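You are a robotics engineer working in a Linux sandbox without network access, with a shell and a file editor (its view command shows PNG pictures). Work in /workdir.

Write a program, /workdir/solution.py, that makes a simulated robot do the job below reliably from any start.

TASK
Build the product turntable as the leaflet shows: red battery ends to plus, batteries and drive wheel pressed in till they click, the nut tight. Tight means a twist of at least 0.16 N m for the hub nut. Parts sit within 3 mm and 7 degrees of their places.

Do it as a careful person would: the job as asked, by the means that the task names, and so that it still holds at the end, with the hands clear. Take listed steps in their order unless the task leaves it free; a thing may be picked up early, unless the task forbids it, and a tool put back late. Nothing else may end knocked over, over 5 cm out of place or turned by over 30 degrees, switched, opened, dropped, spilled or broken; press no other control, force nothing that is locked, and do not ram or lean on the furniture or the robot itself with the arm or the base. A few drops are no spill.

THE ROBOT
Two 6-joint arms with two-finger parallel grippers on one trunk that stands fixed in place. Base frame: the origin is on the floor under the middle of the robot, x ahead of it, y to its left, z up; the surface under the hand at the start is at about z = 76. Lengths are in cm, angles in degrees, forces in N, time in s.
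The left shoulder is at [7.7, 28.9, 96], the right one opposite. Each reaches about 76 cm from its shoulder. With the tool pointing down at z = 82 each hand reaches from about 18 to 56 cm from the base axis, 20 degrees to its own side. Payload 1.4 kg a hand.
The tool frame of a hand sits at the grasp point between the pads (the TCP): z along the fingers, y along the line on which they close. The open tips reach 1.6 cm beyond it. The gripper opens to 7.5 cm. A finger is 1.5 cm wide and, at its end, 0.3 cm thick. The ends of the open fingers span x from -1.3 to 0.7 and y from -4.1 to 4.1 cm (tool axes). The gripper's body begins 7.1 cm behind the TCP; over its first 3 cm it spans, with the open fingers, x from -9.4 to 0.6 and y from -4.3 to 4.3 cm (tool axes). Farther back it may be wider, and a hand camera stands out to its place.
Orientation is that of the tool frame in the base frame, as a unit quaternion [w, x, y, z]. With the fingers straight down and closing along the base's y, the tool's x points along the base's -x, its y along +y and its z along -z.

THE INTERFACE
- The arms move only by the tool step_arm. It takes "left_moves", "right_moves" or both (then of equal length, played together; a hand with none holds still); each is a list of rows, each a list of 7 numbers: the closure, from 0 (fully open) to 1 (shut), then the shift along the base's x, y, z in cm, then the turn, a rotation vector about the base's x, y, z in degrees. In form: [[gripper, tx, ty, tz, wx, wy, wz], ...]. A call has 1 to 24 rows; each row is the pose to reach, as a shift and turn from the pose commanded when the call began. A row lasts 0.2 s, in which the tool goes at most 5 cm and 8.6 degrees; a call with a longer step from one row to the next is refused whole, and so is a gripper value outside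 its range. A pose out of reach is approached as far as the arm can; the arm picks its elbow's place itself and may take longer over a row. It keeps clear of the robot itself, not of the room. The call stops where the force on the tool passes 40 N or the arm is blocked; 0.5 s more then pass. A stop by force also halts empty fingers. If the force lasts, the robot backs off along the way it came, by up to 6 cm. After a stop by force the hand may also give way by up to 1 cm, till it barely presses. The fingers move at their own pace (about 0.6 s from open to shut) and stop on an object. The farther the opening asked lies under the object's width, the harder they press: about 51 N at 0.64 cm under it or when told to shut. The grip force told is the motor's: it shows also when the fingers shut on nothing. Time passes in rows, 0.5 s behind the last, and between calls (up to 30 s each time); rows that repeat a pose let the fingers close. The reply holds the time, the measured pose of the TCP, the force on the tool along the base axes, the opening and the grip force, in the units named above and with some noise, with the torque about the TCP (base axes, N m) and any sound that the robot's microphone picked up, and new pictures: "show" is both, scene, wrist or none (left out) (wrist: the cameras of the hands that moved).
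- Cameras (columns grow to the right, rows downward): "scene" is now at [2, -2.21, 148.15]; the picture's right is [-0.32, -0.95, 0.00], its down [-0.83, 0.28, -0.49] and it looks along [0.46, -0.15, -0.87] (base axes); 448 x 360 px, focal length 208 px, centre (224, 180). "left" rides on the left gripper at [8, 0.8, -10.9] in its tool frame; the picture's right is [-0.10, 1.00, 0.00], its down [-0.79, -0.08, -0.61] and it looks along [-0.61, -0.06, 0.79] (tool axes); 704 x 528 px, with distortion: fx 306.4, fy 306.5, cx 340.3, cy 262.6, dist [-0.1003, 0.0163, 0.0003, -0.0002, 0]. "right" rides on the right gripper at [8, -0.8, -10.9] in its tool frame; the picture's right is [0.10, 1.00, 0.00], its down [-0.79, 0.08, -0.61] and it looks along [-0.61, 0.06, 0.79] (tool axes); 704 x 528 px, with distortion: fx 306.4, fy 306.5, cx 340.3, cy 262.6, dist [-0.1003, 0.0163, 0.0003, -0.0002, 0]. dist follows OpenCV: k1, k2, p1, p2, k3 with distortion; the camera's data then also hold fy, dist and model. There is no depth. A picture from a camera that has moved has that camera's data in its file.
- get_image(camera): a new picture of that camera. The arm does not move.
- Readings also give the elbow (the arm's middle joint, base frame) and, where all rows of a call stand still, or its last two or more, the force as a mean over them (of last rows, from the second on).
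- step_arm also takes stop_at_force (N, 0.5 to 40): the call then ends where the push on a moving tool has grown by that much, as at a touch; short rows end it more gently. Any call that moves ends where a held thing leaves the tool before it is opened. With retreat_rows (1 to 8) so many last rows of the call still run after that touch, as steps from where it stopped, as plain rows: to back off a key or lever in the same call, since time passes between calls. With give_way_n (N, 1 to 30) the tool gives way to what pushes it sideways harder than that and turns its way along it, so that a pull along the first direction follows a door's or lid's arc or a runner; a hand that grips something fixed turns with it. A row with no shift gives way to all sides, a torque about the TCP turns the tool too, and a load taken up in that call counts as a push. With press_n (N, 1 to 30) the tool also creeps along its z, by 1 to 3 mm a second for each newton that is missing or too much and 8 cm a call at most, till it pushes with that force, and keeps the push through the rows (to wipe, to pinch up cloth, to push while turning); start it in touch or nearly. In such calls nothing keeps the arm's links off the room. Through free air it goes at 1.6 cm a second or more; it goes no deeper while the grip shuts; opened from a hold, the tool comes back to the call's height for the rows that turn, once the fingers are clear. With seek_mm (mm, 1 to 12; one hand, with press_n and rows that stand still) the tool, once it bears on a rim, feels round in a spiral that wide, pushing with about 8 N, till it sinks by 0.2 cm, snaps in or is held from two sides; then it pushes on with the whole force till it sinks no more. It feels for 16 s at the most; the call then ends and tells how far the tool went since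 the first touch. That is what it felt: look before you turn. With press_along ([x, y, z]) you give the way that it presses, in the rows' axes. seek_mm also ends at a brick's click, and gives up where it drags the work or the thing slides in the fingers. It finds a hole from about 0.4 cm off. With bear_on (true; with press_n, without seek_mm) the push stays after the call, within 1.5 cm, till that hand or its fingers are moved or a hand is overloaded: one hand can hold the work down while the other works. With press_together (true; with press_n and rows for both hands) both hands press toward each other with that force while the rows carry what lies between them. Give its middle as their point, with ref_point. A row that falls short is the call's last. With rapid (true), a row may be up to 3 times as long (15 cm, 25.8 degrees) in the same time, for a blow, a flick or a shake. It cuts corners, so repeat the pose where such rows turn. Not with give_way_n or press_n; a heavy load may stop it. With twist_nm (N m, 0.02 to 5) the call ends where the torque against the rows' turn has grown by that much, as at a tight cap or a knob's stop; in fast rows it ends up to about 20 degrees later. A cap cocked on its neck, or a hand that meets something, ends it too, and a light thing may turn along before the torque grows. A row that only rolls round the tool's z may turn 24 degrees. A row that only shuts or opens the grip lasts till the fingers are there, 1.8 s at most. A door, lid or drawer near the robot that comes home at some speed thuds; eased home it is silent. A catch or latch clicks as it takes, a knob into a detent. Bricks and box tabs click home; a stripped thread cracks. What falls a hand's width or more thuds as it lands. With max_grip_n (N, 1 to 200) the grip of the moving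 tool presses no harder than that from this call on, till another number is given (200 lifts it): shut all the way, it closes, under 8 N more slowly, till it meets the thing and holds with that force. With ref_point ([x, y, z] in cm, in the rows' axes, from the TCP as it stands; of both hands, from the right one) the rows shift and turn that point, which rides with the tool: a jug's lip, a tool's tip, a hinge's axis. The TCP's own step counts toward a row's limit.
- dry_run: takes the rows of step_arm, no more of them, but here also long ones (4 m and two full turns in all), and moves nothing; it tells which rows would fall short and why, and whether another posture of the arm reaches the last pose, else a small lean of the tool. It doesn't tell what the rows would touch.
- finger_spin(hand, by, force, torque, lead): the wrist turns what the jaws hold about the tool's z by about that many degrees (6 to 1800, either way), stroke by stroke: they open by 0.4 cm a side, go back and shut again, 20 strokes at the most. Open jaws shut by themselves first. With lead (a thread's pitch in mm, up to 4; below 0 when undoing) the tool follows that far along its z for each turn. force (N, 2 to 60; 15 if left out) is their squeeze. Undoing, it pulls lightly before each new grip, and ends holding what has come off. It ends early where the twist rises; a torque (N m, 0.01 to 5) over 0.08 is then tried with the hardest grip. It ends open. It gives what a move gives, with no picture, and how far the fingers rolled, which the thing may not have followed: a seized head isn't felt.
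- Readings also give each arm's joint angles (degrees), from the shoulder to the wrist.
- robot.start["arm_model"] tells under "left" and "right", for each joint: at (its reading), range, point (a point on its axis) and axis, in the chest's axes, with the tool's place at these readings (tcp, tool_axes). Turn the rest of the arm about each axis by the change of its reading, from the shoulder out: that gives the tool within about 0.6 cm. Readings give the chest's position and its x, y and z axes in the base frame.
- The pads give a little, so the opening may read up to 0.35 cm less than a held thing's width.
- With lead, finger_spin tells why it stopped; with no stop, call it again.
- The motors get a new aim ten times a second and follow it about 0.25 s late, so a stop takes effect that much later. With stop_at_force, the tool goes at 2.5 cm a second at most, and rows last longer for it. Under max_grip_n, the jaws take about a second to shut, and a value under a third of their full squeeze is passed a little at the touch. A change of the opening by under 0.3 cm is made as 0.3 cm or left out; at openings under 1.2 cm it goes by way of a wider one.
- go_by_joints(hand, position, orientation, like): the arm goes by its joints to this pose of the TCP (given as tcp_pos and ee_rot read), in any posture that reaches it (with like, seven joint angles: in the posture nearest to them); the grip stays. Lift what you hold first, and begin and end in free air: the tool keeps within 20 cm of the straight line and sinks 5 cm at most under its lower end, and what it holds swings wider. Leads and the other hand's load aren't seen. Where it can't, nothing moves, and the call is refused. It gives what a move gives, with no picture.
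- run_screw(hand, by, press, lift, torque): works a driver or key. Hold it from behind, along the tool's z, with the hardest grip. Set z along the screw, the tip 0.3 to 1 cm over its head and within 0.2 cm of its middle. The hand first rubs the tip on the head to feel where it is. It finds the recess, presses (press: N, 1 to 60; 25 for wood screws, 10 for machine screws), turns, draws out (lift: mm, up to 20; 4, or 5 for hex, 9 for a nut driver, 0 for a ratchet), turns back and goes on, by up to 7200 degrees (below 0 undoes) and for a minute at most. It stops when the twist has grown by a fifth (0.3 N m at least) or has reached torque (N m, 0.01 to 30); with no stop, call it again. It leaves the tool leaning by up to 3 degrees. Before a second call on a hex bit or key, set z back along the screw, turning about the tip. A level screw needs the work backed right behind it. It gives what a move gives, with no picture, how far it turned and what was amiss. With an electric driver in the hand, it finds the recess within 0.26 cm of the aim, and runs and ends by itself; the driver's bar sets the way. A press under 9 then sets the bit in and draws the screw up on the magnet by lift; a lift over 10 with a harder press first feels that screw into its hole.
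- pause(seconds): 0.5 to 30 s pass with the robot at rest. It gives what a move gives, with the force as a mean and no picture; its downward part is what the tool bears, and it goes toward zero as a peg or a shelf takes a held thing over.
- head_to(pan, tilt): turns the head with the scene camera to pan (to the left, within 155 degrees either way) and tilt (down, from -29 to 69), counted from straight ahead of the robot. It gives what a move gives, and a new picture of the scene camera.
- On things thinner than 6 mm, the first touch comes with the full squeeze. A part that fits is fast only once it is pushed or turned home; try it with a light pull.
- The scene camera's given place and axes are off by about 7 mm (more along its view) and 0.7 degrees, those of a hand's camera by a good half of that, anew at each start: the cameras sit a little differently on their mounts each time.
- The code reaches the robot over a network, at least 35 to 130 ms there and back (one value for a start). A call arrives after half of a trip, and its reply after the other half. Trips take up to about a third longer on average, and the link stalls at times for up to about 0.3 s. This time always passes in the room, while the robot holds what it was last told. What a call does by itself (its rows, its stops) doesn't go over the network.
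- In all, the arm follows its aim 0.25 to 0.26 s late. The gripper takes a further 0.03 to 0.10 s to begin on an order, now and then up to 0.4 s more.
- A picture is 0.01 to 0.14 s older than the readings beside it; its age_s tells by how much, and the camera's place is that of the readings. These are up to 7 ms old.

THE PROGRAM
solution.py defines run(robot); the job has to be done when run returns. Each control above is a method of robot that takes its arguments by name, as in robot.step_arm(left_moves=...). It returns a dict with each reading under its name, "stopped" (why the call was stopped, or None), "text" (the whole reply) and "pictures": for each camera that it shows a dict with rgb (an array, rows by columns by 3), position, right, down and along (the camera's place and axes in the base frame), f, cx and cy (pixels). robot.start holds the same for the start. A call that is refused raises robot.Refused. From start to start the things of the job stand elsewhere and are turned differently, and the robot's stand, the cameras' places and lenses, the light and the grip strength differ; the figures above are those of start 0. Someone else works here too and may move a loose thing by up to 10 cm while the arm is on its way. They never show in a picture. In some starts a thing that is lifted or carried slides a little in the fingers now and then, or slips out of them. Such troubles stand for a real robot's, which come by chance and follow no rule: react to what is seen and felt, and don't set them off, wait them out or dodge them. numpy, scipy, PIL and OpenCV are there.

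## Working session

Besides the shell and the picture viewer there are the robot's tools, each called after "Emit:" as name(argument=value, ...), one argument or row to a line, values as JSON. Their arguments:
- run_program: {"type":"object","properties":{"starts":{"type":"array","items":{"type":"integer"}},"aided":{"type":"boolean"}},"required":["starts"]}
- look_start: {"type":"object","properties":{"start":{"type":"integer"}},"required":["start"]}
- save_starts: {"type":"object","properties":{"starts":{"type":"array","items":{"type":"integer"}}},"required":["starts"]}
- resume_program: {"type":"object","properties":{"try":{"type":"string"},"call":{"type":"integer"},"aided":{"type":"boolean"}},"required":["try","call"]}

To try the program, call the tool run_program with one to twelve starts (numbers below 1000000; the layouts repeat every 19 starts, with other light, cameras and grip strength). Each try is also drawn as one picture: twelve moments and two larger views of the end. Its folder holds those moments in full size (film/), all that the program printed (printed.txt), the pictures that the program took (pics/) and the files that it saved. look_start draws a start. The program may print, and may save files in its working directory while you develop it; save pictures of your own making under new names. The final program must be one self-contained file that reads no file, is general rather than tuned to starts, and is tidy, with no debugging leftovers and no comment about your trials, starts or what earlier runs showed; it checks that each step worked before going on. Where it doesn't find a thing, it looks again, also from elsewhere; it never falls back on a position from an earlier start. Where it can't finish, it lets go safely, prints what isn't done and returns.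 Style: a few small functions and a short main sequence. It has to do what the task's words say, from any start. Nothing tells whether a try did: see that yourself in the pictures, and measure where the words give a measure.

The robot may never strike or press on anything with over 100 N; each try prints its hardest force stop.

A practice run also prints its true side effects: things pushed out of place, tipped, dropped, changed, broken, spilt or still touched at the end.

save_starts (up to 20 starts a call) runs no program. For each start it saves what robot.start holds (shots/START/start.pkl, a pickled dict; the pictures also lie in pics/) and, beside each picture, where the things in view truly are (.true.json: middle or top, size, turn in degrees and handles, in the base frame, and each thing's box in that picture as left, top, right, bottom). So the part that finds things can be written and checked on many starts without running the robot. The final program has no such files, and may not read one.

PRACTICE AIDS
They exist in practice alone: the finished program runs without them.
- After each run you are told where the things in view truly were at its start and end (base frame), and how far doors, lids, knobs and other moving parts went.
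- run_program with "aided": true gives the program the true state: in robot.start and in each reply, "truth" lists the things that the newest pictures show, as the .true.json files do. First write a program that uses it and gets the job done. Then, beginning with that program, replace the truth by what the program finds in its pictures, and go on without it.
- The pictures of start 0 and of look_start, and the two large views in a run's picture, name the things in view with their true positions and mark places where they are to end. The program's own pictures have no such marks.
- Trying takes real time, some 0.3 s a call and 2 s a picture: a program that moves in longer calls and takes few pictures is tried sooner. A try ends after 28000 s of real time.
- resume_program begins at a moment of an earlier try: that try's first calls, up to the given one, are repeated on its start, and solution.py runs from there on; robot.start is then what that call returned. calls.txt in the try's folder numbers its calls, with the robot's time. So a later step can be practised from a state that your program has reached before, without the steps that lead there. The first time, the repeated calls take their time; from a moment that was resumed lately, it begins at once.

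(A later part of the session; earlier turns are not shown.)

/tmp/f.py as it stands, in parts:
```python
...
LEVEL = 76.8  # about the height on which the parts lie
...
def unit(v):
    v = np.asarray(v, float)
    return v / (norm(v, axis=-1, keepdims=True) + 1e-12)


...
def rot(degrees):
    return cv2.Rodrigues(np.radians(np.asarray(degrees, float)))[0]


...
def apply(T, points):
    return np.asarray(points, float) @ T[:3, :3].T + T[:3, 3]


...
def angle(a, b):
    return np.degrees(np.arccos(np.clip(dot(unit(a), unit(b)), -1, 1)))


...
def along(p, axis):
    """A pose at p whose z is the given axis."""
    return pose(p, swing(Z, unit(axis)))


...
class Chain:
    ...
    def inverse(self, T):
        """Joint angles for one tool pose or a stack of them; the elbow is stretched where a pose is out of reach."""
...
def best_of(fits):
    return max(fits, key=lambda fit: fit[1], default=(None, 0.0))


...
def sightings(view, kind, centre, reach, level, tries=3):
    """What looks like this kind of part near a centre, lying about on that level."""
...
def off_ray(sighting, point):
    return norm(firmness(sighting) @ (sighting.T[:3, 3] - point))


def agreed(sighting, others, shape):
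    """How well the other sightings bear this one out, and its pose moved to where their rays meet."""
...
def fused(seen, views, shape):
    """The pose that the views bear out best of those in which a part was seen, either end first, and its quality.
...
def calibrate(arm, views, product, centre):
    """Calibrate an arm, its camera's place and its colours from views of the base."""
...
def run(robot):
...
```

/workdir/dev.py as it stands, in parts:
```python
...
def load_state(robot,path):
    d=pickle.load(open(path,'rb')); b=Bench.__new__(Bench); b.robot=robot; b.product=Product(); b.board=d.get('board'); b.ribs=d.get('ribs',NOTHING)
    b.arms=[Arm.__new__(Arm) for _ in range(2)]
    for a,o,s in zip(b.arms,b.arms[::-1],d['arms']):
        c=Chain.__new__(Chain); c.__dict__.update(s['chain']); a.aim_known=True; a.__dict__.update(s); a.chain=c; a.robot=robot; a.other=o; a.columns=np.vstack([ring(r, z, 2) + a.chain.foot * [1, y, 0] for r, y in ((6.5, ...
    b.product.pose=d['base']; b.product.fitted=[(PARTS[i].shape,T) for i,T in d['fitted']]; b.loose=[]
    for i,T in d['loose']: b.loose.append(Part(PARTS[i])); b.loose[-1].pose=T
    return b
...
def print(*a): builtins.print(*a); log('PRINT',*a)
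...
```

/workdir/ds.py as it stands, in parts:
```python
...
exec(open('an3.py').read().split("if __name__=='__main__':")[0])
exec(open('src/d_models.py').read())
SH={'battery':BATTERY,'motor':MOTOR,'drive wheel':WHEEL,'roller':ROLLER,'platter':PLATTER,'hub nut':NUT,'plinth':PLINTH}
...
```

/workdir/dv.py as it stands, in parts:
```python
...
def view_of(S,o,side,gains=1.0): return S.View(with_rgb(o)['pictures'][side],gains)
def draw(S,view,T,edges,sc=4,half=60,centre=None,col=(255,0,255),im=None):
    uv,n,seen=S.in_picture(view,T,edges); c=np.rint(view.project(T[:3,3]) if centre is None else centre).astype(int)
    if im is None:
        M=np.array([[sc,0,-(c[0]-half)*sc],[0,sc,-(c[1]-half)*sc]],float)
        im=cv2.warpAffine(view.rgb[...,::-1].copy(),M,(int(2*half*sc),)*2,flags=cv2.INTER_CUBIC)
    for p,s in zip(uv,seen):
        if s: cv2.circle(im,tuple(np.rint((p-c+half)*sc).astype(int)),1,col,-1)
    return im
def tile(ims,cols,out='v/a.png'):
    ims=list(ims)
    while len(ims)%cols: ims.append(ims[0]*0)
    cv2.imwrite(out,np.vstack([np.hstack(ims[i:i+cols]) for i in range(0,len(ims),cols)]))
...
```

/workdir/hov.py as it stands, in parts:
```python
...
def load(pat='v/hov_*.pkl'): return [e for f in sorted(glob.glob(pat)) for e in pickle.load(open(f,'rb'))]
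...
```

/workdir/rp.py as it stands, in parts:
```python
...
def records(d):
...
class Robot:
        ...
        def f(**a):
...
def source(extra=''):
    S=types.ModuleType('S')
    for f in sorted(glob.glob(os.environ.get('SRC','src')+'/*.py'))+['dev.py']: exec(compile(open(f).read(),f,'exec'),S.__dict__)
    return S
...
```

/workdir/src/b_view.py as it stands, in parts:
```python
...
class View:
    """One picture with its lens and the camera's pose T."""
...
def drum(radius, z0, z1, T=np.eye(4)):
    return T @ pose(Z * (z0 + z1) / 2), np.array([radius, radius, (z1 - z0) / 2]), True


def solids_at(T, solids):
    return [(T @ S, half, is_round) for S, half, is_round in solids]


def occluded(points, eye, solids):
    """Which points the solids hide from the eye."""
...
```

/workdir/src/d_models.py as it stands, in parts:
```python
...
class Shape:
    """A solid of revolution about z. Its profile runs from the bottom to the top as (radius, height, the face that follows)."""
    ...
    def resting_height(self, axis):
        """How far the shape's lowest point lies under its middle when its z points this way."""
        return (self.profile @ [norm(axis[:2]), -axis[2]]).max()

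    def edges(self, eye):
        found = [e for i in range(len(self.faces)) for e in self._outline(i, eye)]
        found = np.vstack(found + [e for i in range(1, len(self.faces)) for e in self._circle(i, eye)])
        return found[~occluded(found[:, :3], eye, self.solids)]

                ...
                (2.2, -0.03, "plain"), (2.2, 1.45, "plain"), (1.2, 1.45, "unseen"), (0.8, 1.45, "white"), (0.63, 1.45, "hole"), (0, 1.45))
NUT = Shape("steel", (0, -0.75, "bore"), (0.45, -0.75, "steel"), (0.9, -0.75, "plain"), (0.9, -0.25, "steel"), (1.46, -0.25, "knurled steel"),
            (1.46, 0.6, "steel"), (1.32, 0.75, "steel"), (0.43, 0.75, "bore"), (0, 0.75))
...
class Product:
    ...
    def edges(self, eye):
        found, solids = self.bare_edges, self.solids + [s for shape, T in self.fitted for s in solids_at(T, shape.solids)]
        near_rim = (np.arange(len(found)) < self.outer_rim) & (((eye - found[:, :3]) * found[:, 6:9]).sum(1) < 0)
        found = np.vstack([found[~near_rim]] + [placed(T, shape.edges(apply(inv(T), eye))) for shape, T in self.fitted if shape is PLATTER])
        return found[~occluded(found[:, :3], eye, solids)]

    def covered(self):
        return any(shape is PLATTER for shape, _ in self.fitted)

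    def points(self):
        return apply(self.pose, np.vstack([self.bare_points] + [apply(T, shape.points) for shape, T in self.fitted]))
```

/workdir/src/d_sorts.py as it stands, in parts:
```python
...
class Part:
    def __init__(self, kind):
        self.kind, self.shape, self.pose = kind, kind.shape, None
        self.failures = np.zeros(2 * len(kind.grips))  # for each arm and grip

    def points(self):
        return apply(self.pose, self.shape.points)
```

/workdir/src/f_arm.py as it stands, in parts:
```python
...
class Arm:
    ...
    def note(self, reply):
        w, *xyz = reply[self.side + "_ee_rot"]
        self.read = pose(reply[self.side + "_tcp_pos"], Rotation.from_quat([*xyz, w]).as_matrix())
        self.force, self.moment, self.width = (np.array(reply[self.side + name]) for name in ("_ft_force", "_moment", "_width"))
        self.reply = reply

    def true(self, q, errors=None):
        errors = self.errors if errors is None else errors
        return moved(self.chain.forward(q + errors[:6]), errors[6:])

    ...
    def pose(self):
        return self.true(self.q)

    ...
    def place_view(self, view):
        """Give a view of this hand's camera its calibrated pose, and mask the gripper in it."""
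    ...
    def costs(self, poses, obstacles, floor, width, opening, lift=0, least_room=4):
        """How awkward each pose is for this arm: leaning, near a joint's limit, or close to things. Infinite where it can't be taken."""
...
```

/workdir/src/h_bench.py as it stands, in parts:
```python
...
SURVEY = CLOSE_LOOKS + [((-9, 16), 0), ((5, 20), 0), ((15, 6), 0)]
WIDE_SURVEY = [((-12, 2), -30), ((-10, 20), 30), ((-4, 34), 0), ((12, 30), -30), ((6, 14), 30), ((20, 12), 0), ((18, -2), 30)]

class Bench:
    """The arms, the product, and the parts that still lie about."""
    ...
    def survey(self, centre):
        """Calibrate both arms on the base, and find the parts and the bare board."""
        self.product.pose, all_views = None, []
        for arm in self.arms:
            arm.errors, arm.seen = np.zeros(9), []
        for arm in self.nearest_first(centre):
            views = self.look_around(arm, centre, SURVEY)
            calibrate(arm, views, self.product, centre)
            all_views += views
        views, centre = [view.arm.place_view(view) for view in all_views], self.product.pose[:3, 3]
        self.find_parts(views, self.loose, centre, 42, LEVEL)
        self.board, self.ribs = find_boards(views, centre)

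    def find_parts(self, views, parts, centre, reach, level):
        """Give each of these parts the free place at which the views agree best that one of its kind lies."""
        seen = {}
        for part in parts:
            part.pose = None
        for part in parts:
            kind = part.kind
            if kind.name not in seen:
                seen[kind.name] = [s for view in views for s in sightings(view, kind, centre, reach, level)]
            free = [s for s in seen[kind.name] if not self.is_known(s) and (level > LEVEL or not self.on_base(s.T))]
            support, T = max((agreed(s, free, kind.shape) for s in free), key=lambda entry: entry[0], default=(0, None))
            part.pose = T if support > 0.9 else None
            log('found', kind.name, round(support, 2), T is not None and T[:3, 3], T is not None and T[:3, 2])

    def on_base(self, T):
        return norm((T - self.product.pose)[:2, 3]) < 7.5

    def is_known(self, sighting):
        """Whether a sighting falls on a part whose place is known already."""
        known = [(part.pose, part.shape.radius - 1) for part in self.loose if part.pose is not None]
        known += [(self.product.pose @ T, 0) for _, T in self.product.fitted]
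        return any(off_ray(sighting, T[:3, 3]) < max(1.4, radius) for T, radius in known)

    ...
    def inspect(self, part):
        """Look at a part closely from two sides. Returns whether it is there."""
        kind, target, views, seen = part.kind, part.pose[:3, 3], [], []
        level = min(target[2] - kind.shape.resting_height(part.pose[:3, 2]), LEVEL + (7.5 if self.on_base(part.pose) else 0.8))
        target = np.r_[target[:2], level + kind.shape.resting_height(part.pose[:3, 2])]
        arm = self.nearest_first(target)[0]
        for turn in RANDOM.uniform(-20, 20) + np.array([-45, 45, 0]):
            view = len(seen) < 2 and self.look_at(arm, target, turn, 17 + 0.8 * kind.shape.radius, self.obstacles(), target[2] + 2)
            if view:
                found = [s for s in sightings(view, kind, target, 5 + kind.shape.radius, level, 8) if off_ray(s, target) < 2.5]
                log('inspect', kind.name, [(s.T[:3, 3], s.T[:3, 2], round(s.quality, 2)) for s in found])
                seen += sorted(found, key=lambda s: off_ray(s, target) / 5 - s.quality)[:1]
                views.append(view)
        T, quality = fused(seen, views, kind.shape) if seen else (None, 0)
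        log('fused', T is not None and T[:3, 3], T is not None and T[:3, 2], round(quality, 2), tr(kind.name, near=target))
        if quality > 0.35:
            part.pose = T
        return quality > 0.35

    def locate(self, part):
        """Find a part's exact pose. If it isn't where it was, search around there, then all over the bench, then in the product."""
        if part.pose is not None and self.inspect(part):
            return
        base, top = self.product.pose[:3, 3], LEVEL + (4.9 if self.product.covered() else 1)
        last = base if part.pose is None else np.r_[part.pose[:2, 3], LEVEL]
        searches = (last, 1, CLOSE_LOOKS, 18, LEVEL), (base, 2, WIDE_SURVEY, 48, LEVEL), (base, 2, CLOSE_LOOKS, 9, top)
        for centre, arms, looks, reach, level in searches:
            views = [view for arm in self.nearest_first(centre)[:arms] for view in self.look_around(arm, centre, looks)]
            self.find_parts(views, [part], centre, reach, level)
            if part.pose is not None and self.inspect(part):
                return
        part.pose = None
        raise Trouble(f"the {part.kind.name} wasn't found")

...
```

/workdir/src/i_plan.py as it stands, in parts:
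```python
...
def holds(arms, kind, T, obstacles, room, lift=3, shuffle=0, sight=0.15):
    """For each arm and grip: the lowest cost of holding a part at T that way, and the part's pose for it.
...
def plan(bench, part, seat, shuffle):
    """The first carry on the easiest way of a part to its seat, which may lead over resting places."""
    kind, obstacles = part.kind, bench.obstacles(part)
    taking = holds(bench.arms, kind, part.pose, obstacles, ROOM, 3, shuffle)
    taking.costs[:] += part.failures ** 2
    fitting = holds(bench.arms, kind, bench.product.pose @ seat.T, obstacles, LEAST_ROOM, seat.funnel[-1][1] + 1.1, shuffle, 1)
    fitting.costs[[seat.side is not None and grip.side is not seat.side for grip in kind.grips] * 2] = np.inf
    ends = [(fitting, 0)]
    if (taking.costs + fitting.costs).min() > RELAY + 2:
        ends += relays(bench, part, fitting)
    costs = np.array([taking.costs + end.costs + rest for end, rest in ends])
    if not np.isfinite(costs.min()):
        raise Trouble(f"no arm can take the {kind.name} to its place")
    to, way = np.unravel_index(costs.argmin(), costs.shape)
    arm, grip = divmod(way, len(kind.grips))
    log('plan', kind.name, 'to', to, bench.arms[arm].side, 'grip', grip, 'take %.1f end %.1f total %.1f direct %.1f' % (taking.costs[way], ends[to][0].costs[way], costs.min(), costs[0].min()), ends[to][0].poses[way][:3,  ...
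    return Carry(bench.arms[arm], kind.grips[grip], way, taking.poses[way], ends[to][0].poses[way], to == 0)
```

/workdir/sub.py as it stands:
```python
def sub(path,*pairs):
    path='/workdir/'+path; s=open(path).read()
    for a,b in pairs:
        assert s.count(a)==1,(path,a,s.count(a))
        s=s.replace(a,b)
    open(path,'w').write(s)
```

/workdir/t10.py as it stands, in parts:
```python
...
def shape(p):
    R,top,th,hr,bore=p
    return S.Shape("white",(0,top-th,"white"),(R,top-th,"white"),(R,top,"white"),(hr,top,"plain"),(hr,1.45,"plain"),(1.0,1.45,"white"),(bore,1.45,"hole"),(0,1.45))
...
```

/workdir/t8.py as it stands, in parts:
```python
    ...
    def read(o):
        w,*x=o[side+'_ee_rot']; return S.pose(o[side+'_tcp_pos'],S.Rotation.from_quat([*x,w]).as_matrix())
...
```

```bash
cd /workdir && cat > cl.py <<'E'
"""views of a run of the clean build, calibrated anew from its saved pictures"""
from dv import *
import json
def clean_bench(S,run,centre):
    d='runs/'+run; n=run.split('start')[1]; start=pickle.load(open(f'shots/{n}/start.pkl','rb'))
    R=types.SimpleNamespace(start=start,n=0); b=S.Bench(R); nominal={a.side:a.mount.copy() for a in b.arms}
    fs=sorted((f for f in glob.glob(d+'/pics/*.png') if 'scene' not in f and '000_' not in f),key=lambda p:int(os.path.basename(p).split('_')[0]))
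    def view(f):
        side=f[:-4].split('_')[-1]; arm=b.arms[side=='right']; p=json.load(open(f[:-4]+'.json')); p['rgb']=cv2.imread(f)[...,::-1].copy()
        v=S.View(p,arm.gains); v.arm,v.width,v.name=arm,7.5,os.path.basename(f)[:-4]; v.q=arm.chain.inverse(v.T@S.inv(nominal[side])); return arm.place_view(v)
    V=[]
    for k in (0,6):
        vs=[view(f) for f in fs[k:k+6]]; S.calibrate(vs[0].arm,vs,b.product,np.array(centre)); V+=vs
    return b,[v.arm.place_view(v) for v in V],view,fs
E
cat > t82.py <<'E'
from cl import *
S=source(); S.log=lambda *a:None; Z=S.Z
b,V,view,fs=clean_bench(S,'056_start227',[40.5,-11.8,76.8]); c=b.product.pose[:3,3]; print(c)
seen=[s for v in V for s in S.sightings(v,S.NUTS,c,42,S.LEVEL)]
seen=[s for s in seen if not b.on_base(s.T)]
sc=sorted(((S.agreed(s,seen,S.NUT),s) for s in seen),key=lambda e:-e[0][0]); ims=[]
for (sup,T),s in sc[:16]:
    print('%.2f'%sup,T[:3,3],round(S.angle(T[:3,2],Z)),s.view.name,'%.2f'%s.quality,s.T[:3,3])
    ims.append(draw(S,s.view,s.T,S.NUT.edges(S.apply(S.inv(s.T),s.view.T[:3,3])),sc=3,half=45))
tile(ims,6)
print([(s.view.name,round(s.quality,2),round(S.angle(s.T[:3,2],Z))) for s in seen if S.norm(s.T[:2,3]-[57.2,13.5])<3])
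E
(SRC=old/src_053 python3 t82.py > o1.txt 2>&1 & sleep 8; python3 t82.py > o2.txt 2>&1; wait); echo OLD; cat o1.txt; echo NEW; cat o2.txt
```

```text
OLD
[ 40.87 -12.98  76.71]
2.37 [ 41.15 -20.36  77.64] 27 028_left 0.64 [ 41.61 -20.62  77.38]
2.30 [ 36.33 -19.14  77.49] 3 028_left 0.62 [ 37.15 -19.9   77.13]
2.29 [ 41.15 -20.36  77.64] 39 026_left 0.56 [ 40.81 -20.53  77.39]
2.25 [ 41.15 -20.36  77.64] 34 033_left 0.52 [ 41.16 -20.8   77.43]
2.22 [ 36.33 -19.14  77.49] 5 030_left 0.54 [ 36.13 -19.22  77.07]
2.20 [ 36.33 -19.14  77.49] 6 033_left 0.53 [ 35.85 -19.78  77.13]
2.13 [ 41.15 -20.36  77.64] 30 023_left 0.40 [ 41.22 -20.57  77.64]
2.05 [57.41 13.16 76.96] 2 028_left 0.56 [56.44 13.51 77.07]
1.99 [57.41 13.16 76.96] 178 016_right 0.50 [57.63 12.57 77.61]
1.92 [57.41 13.16 76.96] 177 028_left 0.43 [56.28 12.82 77.85]
1.89 [57.41 13.16 76.96] 172 009_right 0.40 [56.82 12.5  77.53]
1.63 [ 35.07 -36.27  78.82] 32 012_right 0.41 [ 35.47 -35.96  77.98]
1.50 [ 45.52 -20.26  77.1 ] 175 030_left 0.35 [ 45.58 -21.06  76.87]
1.35 [ 35.02 -36.03  78.6 ] 4 014_right 0.30 [ 35.01 -36.01  77.59]
1.29 [ 45.72 -20.11  76.94] 2 026_left 0.47 [ 45.89 -19.43  77.15]
1.26 [ 35.69 -37.86  78.03] 4 023_left 0.46 [ 36.09 -38.31  77.9 ]
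[('009_right', 0.4, 172), ('016_right', 0.5, 178), ('028_left', 0.43, 177), ('028_left', 0.56, 2)]
NEW
[ 40.87 -12.98  76.71]
2.42 [ 35.82 -18.88  77.78] 38 033_left 0.69 [ 35.86 -19.28  77.65]
2.33 [ 40.78 -20.6   77.93] 47 021_left 0.63 [ 40.41 -20.53  78.43]
2.33 [ 47.71 -16.75  78.17] 30 021_left 0.71 [ 47.48 -17.2   78.  ]
2.27 [ 40.78 -20.6   77.93] 39 026_left 0.56 [ 40.81 -20.53  77.39]
2.27 [ 35.82 -18.88  77.78] 5 030_left 0.54 [ 36.13 -19.22  77.07]
2.25 [ 48.52 -13.68  78.36] 36 023_left 0.60 [ 48.67 -13.51  78.24]
2.23 [ 46.24 -19.05  77.53] 44 023_left 0.59 [ 46.33 -19.09  78.03]
2.23 [ 35.82 -18.88  77.78] 41 026_left 0.50 [ 35.48 -18.69  78.14]
2.21 [ 40.78 -20.6   77.93] 87 004_right 0.51 [ 41.01 -20.52  78.41]
2.20 [ 48.52 -13.68  78.36] 34 023_left 0.55 [ 48.56 -13.46  78.32]
2.19 [ 46.24 -19.05  77.53] 89 021_left 0.55 [ 45.97 -18.83  77.47]
2.15 [ 48.52 -13.68  78.36] 43 009_right 0.50 [ 48.44 -14.23  78.26]
2.15 [56.26 13.06 77.64] 91 028_left 0.56 [54.73 13.22 78.73]
2.15 [56.26 13.06 77.64] 2 028_left 0.56 [56.44 13.51 77.07]
2.13 [ 46.24 -19.05  77.53] 33 026_left 0.49 [ 46.29 -18.79  77.55]
2.12 [56.9  13.08 77.26] 178 016_right 0.50 [57.63 12.57 77.61]
[('009_right', 0.4, 172), ('016_right', 0.5, 178), ('028_left', 0.56, 91), ('028_left', 0.56, 2), ('030_left', 0.47, 85), ('033_left', np.float64(0.47), 93), ('033_left', 0.41, 34)]
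```

View /workdir/v/a.png

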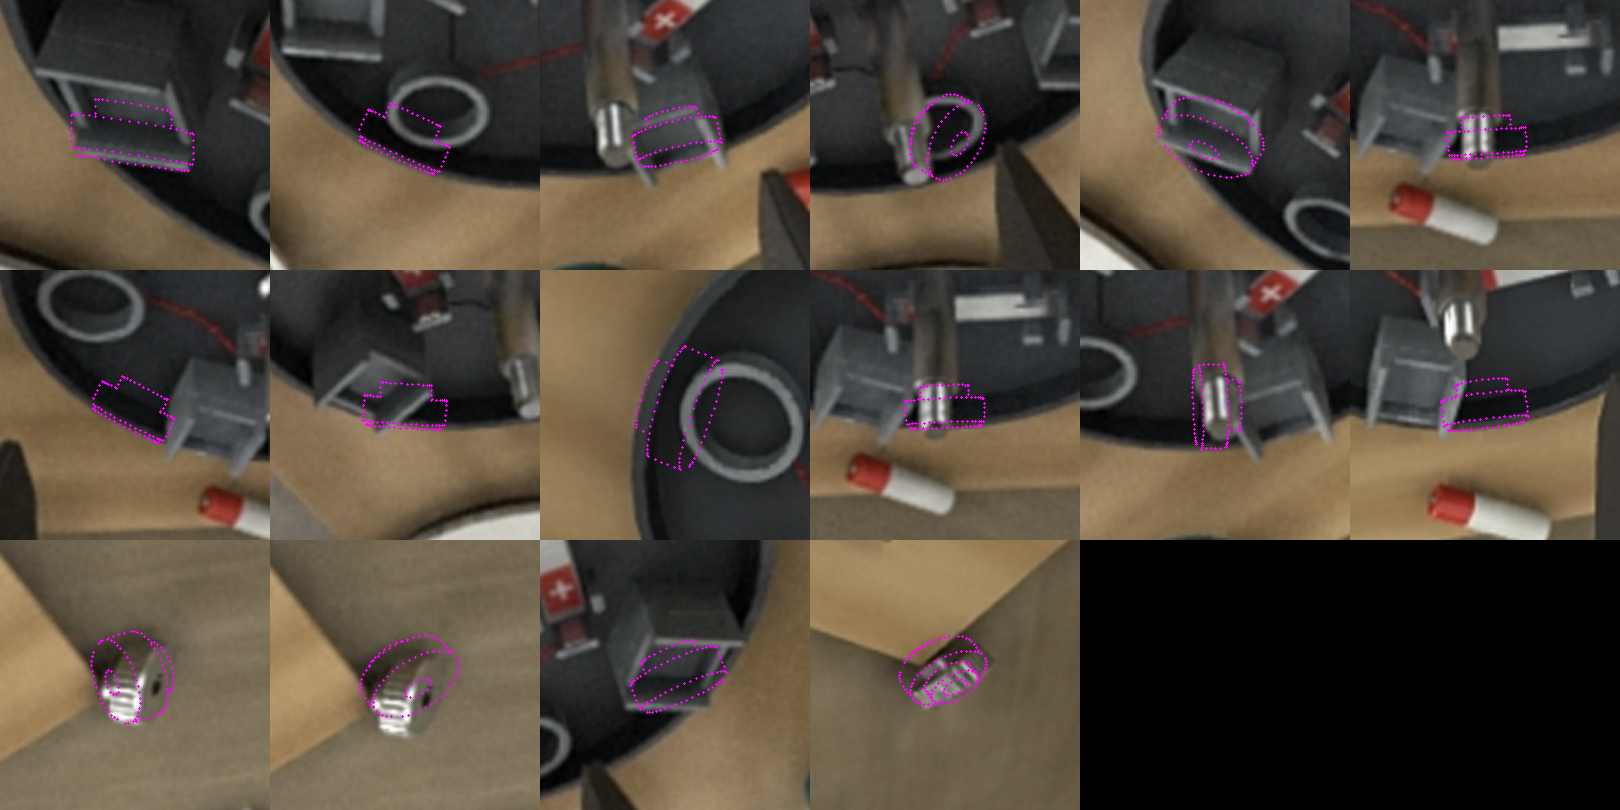

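```bash
cd /workdir && cat > t83.py <<'E'
from cl import *
S=source(); S.log=lambda *a:None; Z=S.Z
b,V,view,fs=clean_bench(S,'056_start227',[40.5,-11.8,76.8]); c=b.product.pose[:3,3]
W=[view(f) for f in fs[-68:]]
for v in W[:34]:
    T=v.arm.true(v.q); s=T[:3,:3]@S.unit([-0.36,0,1]); e=v.T[:3,3]; print(v.name,(e+s*(77.6-e[2])/s[2])[:2],'dist %.0f'%((77.6-e[2])/s[2]))
for v in W: v.arm=None
pickle.dump([v.__dict__ for v in W],open('/tmp/w227.pkl','wb'))
E
python3 t83.py
```

```text
399_right [ 39.53 -12.39] dist 23
409_right [ 39.45 -11.64] dist 21
412_right [ 39.65 -11.89] dist 21
422_right [ 39.49 -10.86] dist 18
426_right [ 39.79 -11.87] dist 21
429_right [ 35.54 -18.79] dist 18
431_right [ 35.8  -18.94] dist 22
433_right [ 35.63 -18.76] dist 27
435_right [ 33.94 -20.72] dist 27
437_right [ 33.7  -20.97] dist 27
440_right [ 35.45 -18.97] dist 19
442_right [ 35.35 -18.55] dist 19
444_right [ 28.71 -15.11] dist 27
446_right [ 30.47 -32.87] dist 27
448_right [ 36.86 -46.76] dist 27
450_right [ 52.66 -43.04] dist 28
452_right [ 46.69 -26.97] dist 27
454_right [ 60.94 -25.07] dist 27
456_right [ 58.89 -10.74] dist 27
460_left [ 28.7  -11.02] dist 27
462_left [30.54  7.14] dist 27
464_left [36.81 21.24] dist 27
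466_left [52.74 17.24] dist 27
468_left [46.6   1.18] dist 27
470_left [60.13 -0.56] dist 32
472_left [ 58.45 -15.05] dist 39
475_left [73.86  0.76] dist 29
477_left [73.11  1.56] dist 28
481_right [ 40.65 -12.71] dist 27
485_left [73.84  0.35] dist 30
487_left [72.03  1.97] dist 27
490_right [ 40.84 -12.91] dist 27
493_left [73.39  0.9 ] dist 29
496_left [73.6   1.88] dist 29
```

```bash
cd /workdir && cat > t84.py <<'E'
from dv import *
S=source(); S.log=lambda *a:None; Z=S.Z
W=[]
for d in pickle.load(open('/tmp/w227.pkl','rb')):
    v=S.View.__new__(S.View); v.__dict__.update(d); W.append(v)
N={v.name:v for v in W}; c=np.array([40.87,-12.98,76.71]); kind=S.NUTS; ims=[]
if sys.argv[1]=='wide':
    V=[v for v in W if 444<=int(v.name[:3])<=472]
    seen=[s for v in V for s in S.sightings(v,S.NUTS,c,48,S.LEVEL)]
    seen=[s for s in seen if S.norm((s.T[:3,3]-c)[:2])>7.5]; done=[]
    for (sup,T),s in sorted(((S.agreed(s,seen,S.NUT),s) for s in seen),key=lambda e:-e[0][0]):
        if any(S.norm(T[:2,3]-p)<2 for p in done) or len(done)>11: continue
        done.append(T[:2,3]); print('%.2f'%sup,T[:3,3],round(S.angle(T[:3,2],Z)),s.view.name,'%.2f'%s.quality)
        ims.append(draw(S,s.view,s.T,S.NUT.edges(S.apply(S.inv(s.T),s.view.T[:3,3])),sc=3,half=45))
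    tile(ims,6)
else:
    L=[v for v in W if int(v.name[:3])>=475 and 'left' in v.name]; target=np.array([73.5,1,77.6])
    for views in list(zip(L[::2],L[1::2]))[:8]:
        seen=[]
        for v in views:
            found=[s for s in S.sightings(v,kind,target,5+kind.shape.radius,76.8,8) if S.off_ray(s,target)<2.5]
            seen+=sorted(found,key=lambda s:S.off_ray(s,target)/5-s.quality)[:1]
        T,q=S.fused(seen,views,kind.shape) if seen else (None,0)
        print([v.name for v in views],T is not None and (T[:3,3],round(S.angle(T[:3,2],Z))),'%.2f'%q,[round(s.quality,2) for s in seen],flush=True)
        if T is not None: ims.append(draw(S,views[0],T,S.NUT.edges(S.apply(S.inv(T),views[0].T[:3,3])),sc=3,half=45))
    tile(ims,6,'v/b.png')
E
(python3 t84.py wide > o1.txt 2>&1 & python3 t84.py insp > o2.txt 2>&1; wait); cat o1.txt o2.txt; python3 -c "
import cv2,numpy as np
cv2.imwrite('v/a.png',np.vstack([cv2.imread('v/a.png'),cv2.imread('v/b.png')]))"; grep -h "\] fused" runs/04[68]_*/log.txt runs/05[23]_*/log.txt | python3 -c "
import sys,re,numpy as np
Q=[];B=[]
for l in sys.stdin:
    m=re.search(r'fused \[([^\]]*)\] \[([^\]]*)\] (\S+) \[(.*)\]',l)
    if m: (Q if m[4] else B).append((float(m[3]),m[1]))
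print(len(Q),'true; lowest',sorted(q for q,_ in Q)[:30]); print('false',sorted(B))"
```

```text
2.87 [71.66  1.99 78.31] 36 472_left 0.73
2.69 [57.23 13.48 77.06] 34 464_left 0.69
2.50 [72.47 -0.26 78.57] 40 472_left 0.66
2.27 [70.6   4.83 77.52] 35 470_left 0.59
2.10 [43.16 -5.12 78.28] 96 462_left 0.60
1.94 [ 73.09 -16.08  77.82] 5 454_right 0.53
1.87 [ 33.79 -15.93  77.82] 88 462_left 0.51
1.75 [ 35.73 -19.46  77.65] 36 448_right 0.48
1.75 [ 32.93 -12.06  78.9 ] 88 460_left 0.39
1.73 [ 33.55 -10.04  77.54] 97 446_right 0.51
1.68 [ 44.68 -19.73  77.57] 96 446_right 0.49
1.63 [ 42.61 -20.79  78.32] 88 470_left 0.39
['475_left', '477_left'] (array([71.94,  2.23, 78.17]), 35) 0.61 [0.63, 0.63]
['485_left', '487_left'] (array([71.79,  2.06, 78.24]), 35) 0.66 [0.67, 0.46]
['493_left', '496_left'] (array([71.45,  2.27, 78.4 ]), 34) 0.62 [0.63, 0.63]
['502_left', '504_left'] (array([72.03,  1.85, 78.06]), 36) 0.62 [0.56, 0.49]
['512_left', '514_left'] (array([72.45,  0.86, 77.96]), 146) 0.51 [0.5, 0.62]
['522_left', '524_left'] (array([72.3 ,  3.63, 78.18]), 38) 0.58 [0.53, 0.59]
['531_left', '533_left'] (array([72.09,  1.2 , 77.83]), 42) 0.55 [0.54, 0.48]
['540_left', '542_left'] (array([72.3 ,  0.85, 78.28]), 147) 0.57 [0.5, 0.6]
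645 true; lowest [0.3, 0.3, 0.34, 0.36, 0.37, 0.38, 0.4, 0.42, 0.46, 0.46, 0.47, 0.47, 0.5, 0.51, 0.52, 0.54, 0.55, 0.55, 0.57, 0.57, 0.57, 0.57, 0.58, 0.58, 0.59, 0.59, 0.59, 0.59, 0.59, 0.59]
false [(0.28, '55.78 -8.96 78.9 '), (0.29, '51.59 -6.08 83.08'), (0.3, '62.27 40.77 78.51'), (0.32, '62.5  41.01 77.47'), (0.33, '74.03 -3.9  76.99'), (0.34, '50.57 -5.06 77.32'), (0.34, '52.35 -6.2  81.91'), (0.35, '86.66 21.18 78.96'), (0.48, '52.77 -9.57 85.16'), (0.49, '84.17 20.79 79.72'), (0.49, '85.15 19.82 78.99'), (0.5, '84.02 20.77 79.83'), (0.5, '84.58 20.63 79.51'), (0.5, '84.92 20.35 79.24'), (0.51, '80.01 21.89 77.07'), (0.53, '85.7  18.47 78.7 '), (0.76, '66.32  4.48 77.8 '), (0.86, '42.52 26.16 77.78'), (0.87, '58.38 19.71 77.24'), (0.95, ' 44.87 -12.17  77.58')]
```

View /workdir/v/a.png

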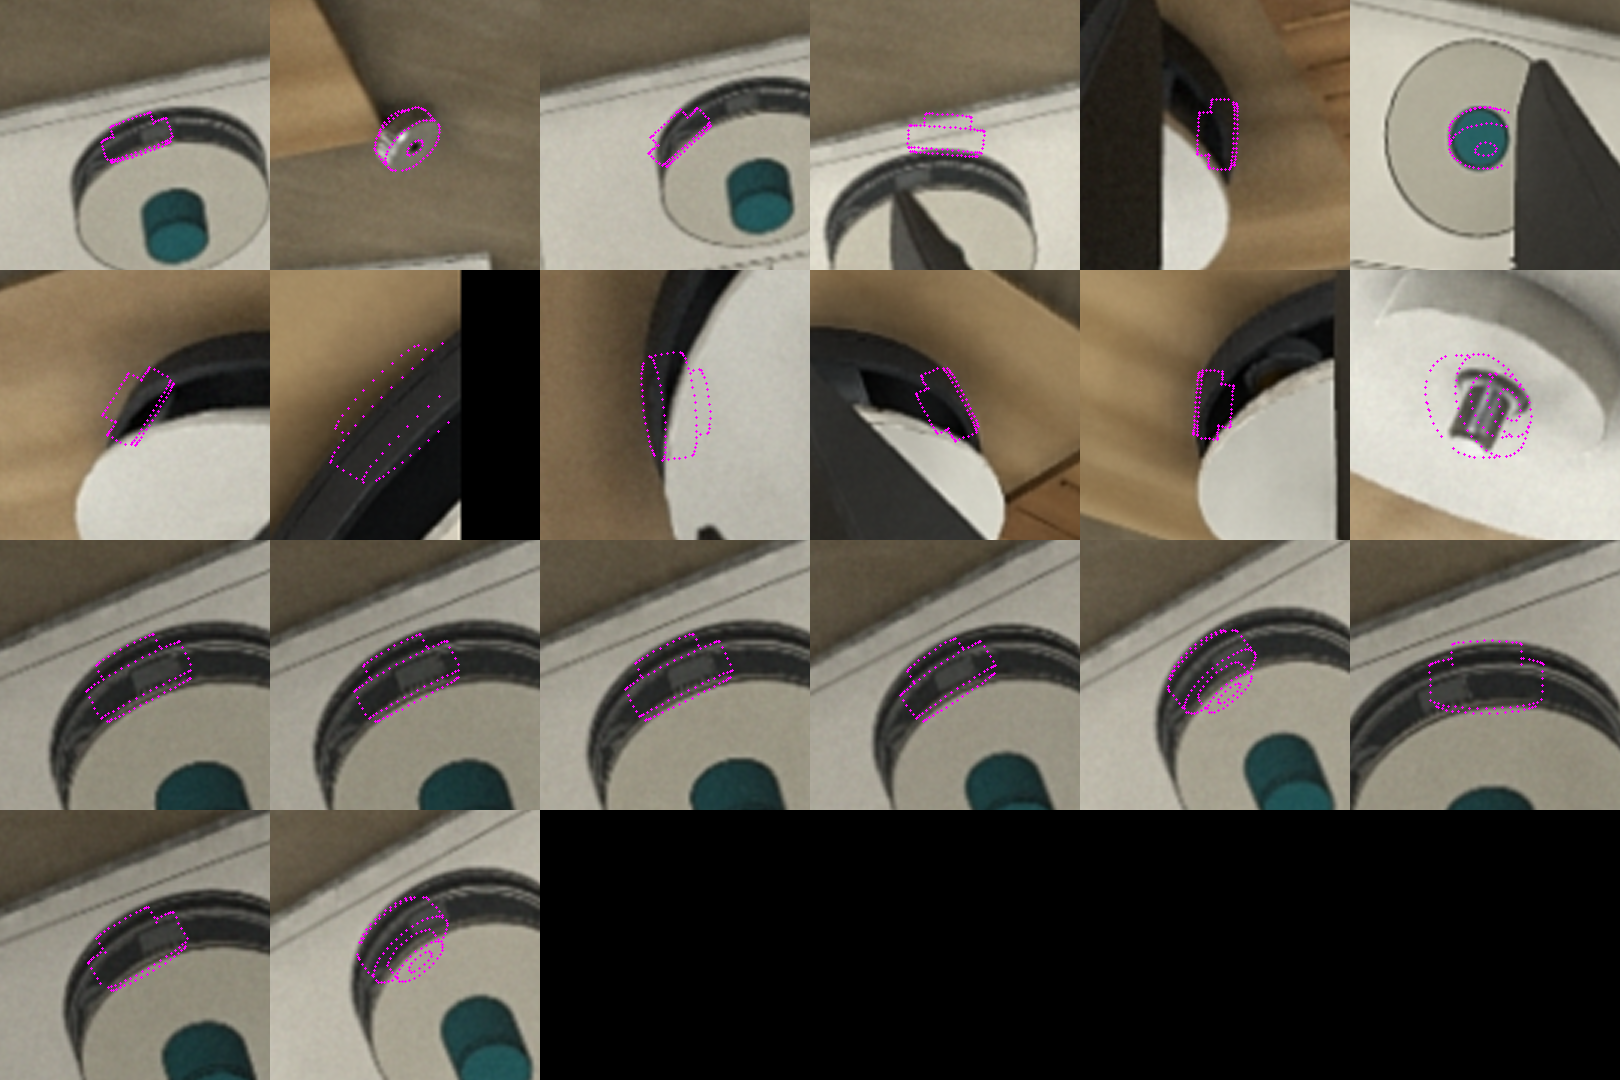

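```bash
cd /workdir && python3 - <<'E'
from sub import sub
sub('src/d_models.py',
('''NUT = Shape("steel",''','''NUT = Shape("bore",'''),
('''    def points(self):
        return apply(self.pose, np.vstack([self.bare_points]''','''    def hides(self, point, eye):
        """Whether a point lies in the product or behind it."""
        solids = self.solids + [drum(8.5, -2, 4.9 if self.covered() else 2)]
        return occluded(point[None], eye, solids_at(self.pose, solids))[0]

    def points(self):
        return apply(self.pose, np.vstack([self.bare_points]'''))
sub('src/d_sorts.py',
('''        self.failures = np.zeros(2 * len(kind.grips))  # for each arm and grip

''','''        self.failures = np.zeros(2 * len(kind.grips))  # for each arm and grip
        self.dead_ends = []  # places at which a close look didn't find it, or from which no arm could take it

    def times_in_vain(self, T):
        return sum(norm((place - T[:3, 3])[:2]) < 2.5 for place in self.dead_ends)

'''))
sub('src/h_bench.py',
('''        self.find_parts(views, self.loose, centre, 42, LEVEL)
''','''        seen = {}
        for part in self.loose:
            if part.kind.name not in seen:
                seen[part.kind.name] = self.search(views, part.kind, centre, 42, LEVEL)
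            self.place(part, seen[part.kind.name])
'''),
('''    def find_parts(self, views, parts, centre, reach, level):
        """Give each of these parts the free place at which the views agree best that one of its kind lies."""
        seen = {}
        for part in parts:
            part.pose = None
        for part in parts:
            kind = part.kind
            if kind.name not in seen:
                seen[kind.name] = [s for view in views for s in sightings(view, kind, centre, reach, level)]
            free = [s for s in seen[kind.name] if not self.is_known(s) and (level > LEVEL or not self.on_base(s.T))]
            support, T = max((agreed(s, free, kind.shape) for s in free), key=lambda entry: entry[0], default=(0, None))
            part.pose = T if support > 0.9 else None
            log('found', kind.name, round(support, 2), T is not None and T[:3, 3], T is not None and T[:3, 2])
''','''    def search(self, views, kind, centre, reach, level):
        """The sightings of a kind of part that lie within the arms' reach; on the table, only where the product doesn't hide it."""
        seen = [s for view in views for s in sightings(view, kind, centre, reach, level)]
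        seen = [s for s in seen if min(norm((s.T[:3, 3] - arm.chain.foot)[:2]) for arm in self.arms) < ARM_REACH]
        return [s for s in seen if level > LEVEL or not self.product.hides(s.T[:3, 3], s.view.T[:3, 3])]

    def place(self, part, seen):
        """Give a part the free place on which these sightings agree best, if there is one. Its dead ends count against a place."""
        part.pose = None
        free = [s for s in seen if not self.is_known(s)]
        T, support = best_of((T, support - part.times_in_vain(T)) for support, T in (agreed(s, free, part.shape) for s in free))
        part.pose = T if support > 0.9 else None
        log('found', part.kind.name, round(support, 2), T is not None and T[:3, 3], T is not None and T[:3, 2])
        return part.pose is not None
'''),
('''        if quality > 0.35:
            part.pose = T
        return quality > 0.35
''','''        if quality > 0.35:
            part.pose = T
        else:
            part.dead_ends.append(target)
        return quality > 0.35
'''),
('''        if part.pose is not None and self.inspect(part):
            return
        base, top''','''        if part.pose is not None and part.times_in_vain(part.pose) < 2 and self.inspect(part):
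            return
        base, top'''),
('''            self.find_parts(views, [part], centre, reach, level)
            if part.pose is not None and self.inspect(part):
                return
        part.pose = None
''','''            seen = self.search(views, part.kind, centre, reach, level)
            if any(self.place(part, seen) and self.inspect(part) for _ in range(3)):
                return
        part.pose, part.dead_ends = None, []
'''),
('''WIDE_SURVEY = [''','''ARM_REACH = 68
WIDE_SURVEY = ['''))
sub('src/i_plan.py',
('''    if not np.isfinite(costs.min()):
''','''    if not np.isfinite(costs.min()):
        part.dead_ends.append(part.pose[:3, 3])
'''))
E
cat > t85.py <<'E'
from dv import *
S=source(); b=S.load_state(None,'runs/052_start170/state_8.pkl'); Z=S.Z; print([a.chain.foot for a in b.arms])
for kind in (S.PLATTERS,S.PLINTHS,S.NUTS,S.BATTERIES,S.ROLLERS,S.MOTORS,S.WHEELS):
    out=[]
    for r in (60,62,64,66,68,70):
        c=[S.holds(b.arms[:1],kind,S.along(np.r_[b.arms[0].chain.foot[:2]+[r,0],76.8+kind.shape.resting_height(a)],a),S.NOTHING,S.ROOM).costs.min() for a in ([S.X,S.Y] if kind is S.BATTERIES else [Z])]
        out.append('%d:%.0f'%(r,min(c)))
    print(kind.name,out)
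E
python3 t85.py; (python3 t84.py wide > o1.txt 2>&1 & python3 t84.py insp > o2.txt 2>&1; wait); cat o1.txt o2.txt; (CALLS=460,570 N=12 python3 in1.py 'hub nut' 053_start188 > o1.txt & CALLS=650,720 N=12 python3 in1.py 'hub nut' 053_start177 > o2.txt; wait); cat o1.txt o2.txt
```

```text
[array([ 6.  , 30.  , 91.91]), array([  6.  , -30.  ,  91.91])]
platter ['60:2', '62:inf', '64:inf', '66:inf', '68:inf', '70:inf']
plinth ['60:2', '62:3', '64:3', '66:4', '68:5', '70:7']
hub nut ['60:2', '62:3', '64:3', '66:5', '68:5', '70:inf']
battery ['60:2', '62:3', '64:3', '66:4', '68:6', '70:9']
roller ['60:3', '62:3', '64:4', '66:4', '68:8', '70:inf']
motor ['60:2', '62:2', '64:inf', '66:inf', '68:inf', '70:inf']
drive wheel ['60:2', '62:inf', '64:inf', '66:inf', '68:inf', '70:inf']
2.71 [57.27 13.44 77.  ] 37 466_left 0.71
2.04 [72.35  5.21 78.31] 7 470_left 0.52
1.94 [ 73.09 -16.08  77.82] 5 454_right 0.53
1.73 [72.67 -0.25 78.36] 38 472_left 0.47
1.65 [ 35.06 -18.55  78.81] 38 444_right 0.43
1.63 [43.97 -5.76 78.24] 87 464_left 0.46
1.57 [41.49 -4.86 79.02] 91 462_left 0.40
1.51 [ 42.53 -20.62  78.38] 90 470_left 0.35
1.38 [ 71.92 -28.32  78.69] 92 454_right 0.46
1.36 [ 33.51 -14.51  77.91] 33 464_left 0.46
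1.33 [37.14 -6.31 77.67] 93 468_left 0.33
1.21 [ 44.5  -19.58  77.52] 29 446_right 0.42
['475_left', '477_left'] (array([73.52,  0.78, 77.01]), 175) 0.49 [0.54, 0.47]
['485_left', '487_left'] (array([72.65,  0.32, 77.61]), 31) 0.55 [0.56, 0.54]
['493_left', '496_left'] (array([72.67,  1.19, 76.86]), 178) 0.47 [0.5, 0.45]
['502_left', '504_left'] (array([72.35,  0.55, 78.02]), 32) 0.56 [0.5, 0.49]
['512_left', '514_left'] (array([72.65,  2.39, 77.61]), 177) 0.47 [0.43, 0.54]
['522_left', '524_left'] (array([75.84,  0.62, 76.15]), 169) 0.50 [0.53, 0.46]
['531_left', '533_left'] (array([72.1 ,  0.56, 77.73]), 150) 0.44 [0.48, 0.56]
['540_left', '542_left'] (array([72.02,  2.44, 77.83]), 177) 0.50 [0.47, 0.47]
053_start188 [468, 470] true 90 was 150 0.47 now 90 0.68 z 84.84>84.60 [(89, 0.66), (29, 0.43)]  
053_start188 [490, 492] true 180 was 172 0.48 now 165 0.55 z 85.16>85.03 [(6, 0.5), (33, 0.31)] *** 
053_start188 [501, 503] true 180 was 178 0.67 now 180 0.72 z 83.33>82.75 [(5, 0.62), (1, 0.83)]  
053_start188 [531, 533] true 90 was 146 0.37 now 87 0.60 z 78.85>78.44 [(90, 0.64), (88, 0.57)]  
053_start188 [551, 553] true 90 was 176 0.3 now 90 0.64 z 77.95>78.20 [(89, 0.5), (91, np.float64(0.32))]  
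053_start188 [561, 563] true 90 was 9 0.3 now 90 0.56 z 78.00>78.16 [(87, 0.54), (85, 0.44)]  
053_start177 [657, 659] true 90 was 27 0.4 now 88 0.59 z 78.55>78.36 [(34, np.float64(0.28)), (90, 0.6)]  
053_start177 [677, 679] true 90 was 148 0.34 now 89 0.45 z 78.19>78.24 [(35, 0.4), (89, 0.46)]  
053_start177 [687, 689] true 90 was 151 0.36 now 88 0.56 z 78.79>78.57 [(90, 0.41), (91, 0.51)]  
053_start177 [700, 702] true 90 was 150 0.38 now 89 0.61 z 78.58>78.22 [(86, 0.44), (90, 0.49)]  
```

```bash
cd /workdir && sed -i 's/^ARM_REACH = 68/ARM_REACH = 70/' src/h_bench.py && cat > t86.py <<'E'
from cl import *
import re
S=source(); S.log=lambda *a:None; Z=S.Z
def check(tag,b,views,truth):
    c=b.product.pose[:3,3]; b.loose=[S.Part(k) for k in S.PARTS]; seen={}; out=[]
    for p in b.loose:
        if p.kind.name not in seen: seen[p.kind.name]=b.search(views,p.kind,c,42,S.LEVEL)
        b.place(p,seen[p.kind.name])
        e=99 if p.pose is None else min([S.norm(p.pose[:2,3]-t[:2]) for t in truth.get(p.kind.name,[])] or [-1])
        if e>1.6 or e<0: out.append('%s %.1f'%(p.kind.name,e))
    nut=b.loose[-1]; P=nut.pose; nut.pose=None; free=[s for s in seen['hub nut'] if not b.is_known(s)]; A=[S.agreed(s,free,S.NUT) for s in free]
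    t=truth['hub nut'][0]; print(tag,'misses:',out,'nut %.2f false %.2f'%(max([a for a,T in A if S.norm(T[:2,3]-t[:2])<2],default=0),max([a for a,T in A if S.norm(T[:2,3]-t[:2])>=3],default=0)),flush=True)
for run in sys.argv[1:]:
    if run.startswith('056'):
        b,V,_,_=clean_bench(S,run,[40.5,-11.8,76.8]); truth={'hub nut':[np.array([57.3,13.4])]}; check(run,b,V,truth); continue
    d='runs/'+run; rec=records(d); b=S.load_state(None,d+'/state_0.pkl'); n=int(re.findall(r'STATE 0 call (\d+)',open(d+'/log.txt').read())[0]); V=[]; T={}
    for k,a,o in rec[:n+1]:
        if 'left_tcp_pos' in o:
            for arm in b.arms: arm.note(o)
        for t in o.get('truth') or []: T[t['name'],tuple(np.round(t['centre'],0))]=t
        if k=='get_image':
            arm=b.arms[a['camera']=='right']; v=view_of(S,o,arm.side,arm.gains); v.q,v.width,v.arm=arm.q,arm.width,arm; V.append(arm.place_view(v))
    B=next(t for (nm,_),t in T.items() if nm=='turntable base'); A=b.product.pose@S.inv(S.pose([*B['centre'][:2],76.8],S.rot(Z*B['yaw']))); truth={}
    for (nm,_),t in T.items(): truth.setdefault(nm,[]).append(S.apply(A,t['centre']))
    check(run,b,V[-12:],truth)
E
R=($(ls runs | grep -E '^05[23]_')); export OMP_NUM_THREADS=1; (timeout 560 python3 t86.py 056_start227 ${R[@]:0:11} > o1.txt 2>&1 & timeout 560 python3 t86.py ${R[@]:11} > o2.txt 2>&1; wait); cat o1.txt o2.txt | cut -c1-200
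```

```text
056_start227 misses: ['platter -1.0', 'plinth -1.0', 'drive wheel -1.0', 'battery -1.0', 'battery -1.0', 'roller -1.0', 'roller -1.0', 'roller -1.0', 'motor -1.0'] nut 2.12 false 1.64
052_start164 misses: [] nut 2.41 false 1.33
052_start165 misses: [] nut 2.82 false 1.39
052_start166 misses: [] nut 2.87 false 2.25
052_start167 misses: [] nut 3.53 false 2.31
052_start168 misses: [] nut 2.80 false 1.54
052_start169 misses: [] nut 2.94 false 1.18
052_start170 misses: ['motor 1.6'] nut 2.25 false 0.90
052_start200 misses: [] nut 3.04 false 1.41
053_start171 misses: [] nut 3.24 false 1.97
053_start173 misses: [] nut 3.01 false 0.80
053_start176 misses: [] nut 3.17 false 1.43
053_start177 misses: [] nut 3.21 false 1.38
053_start178 misses: [] nut 3.23 false 1.65
053_start179 misses: [] nut 3.31 false 1.64
053_start180 misses: [] nut 3.13 false 1.87
```

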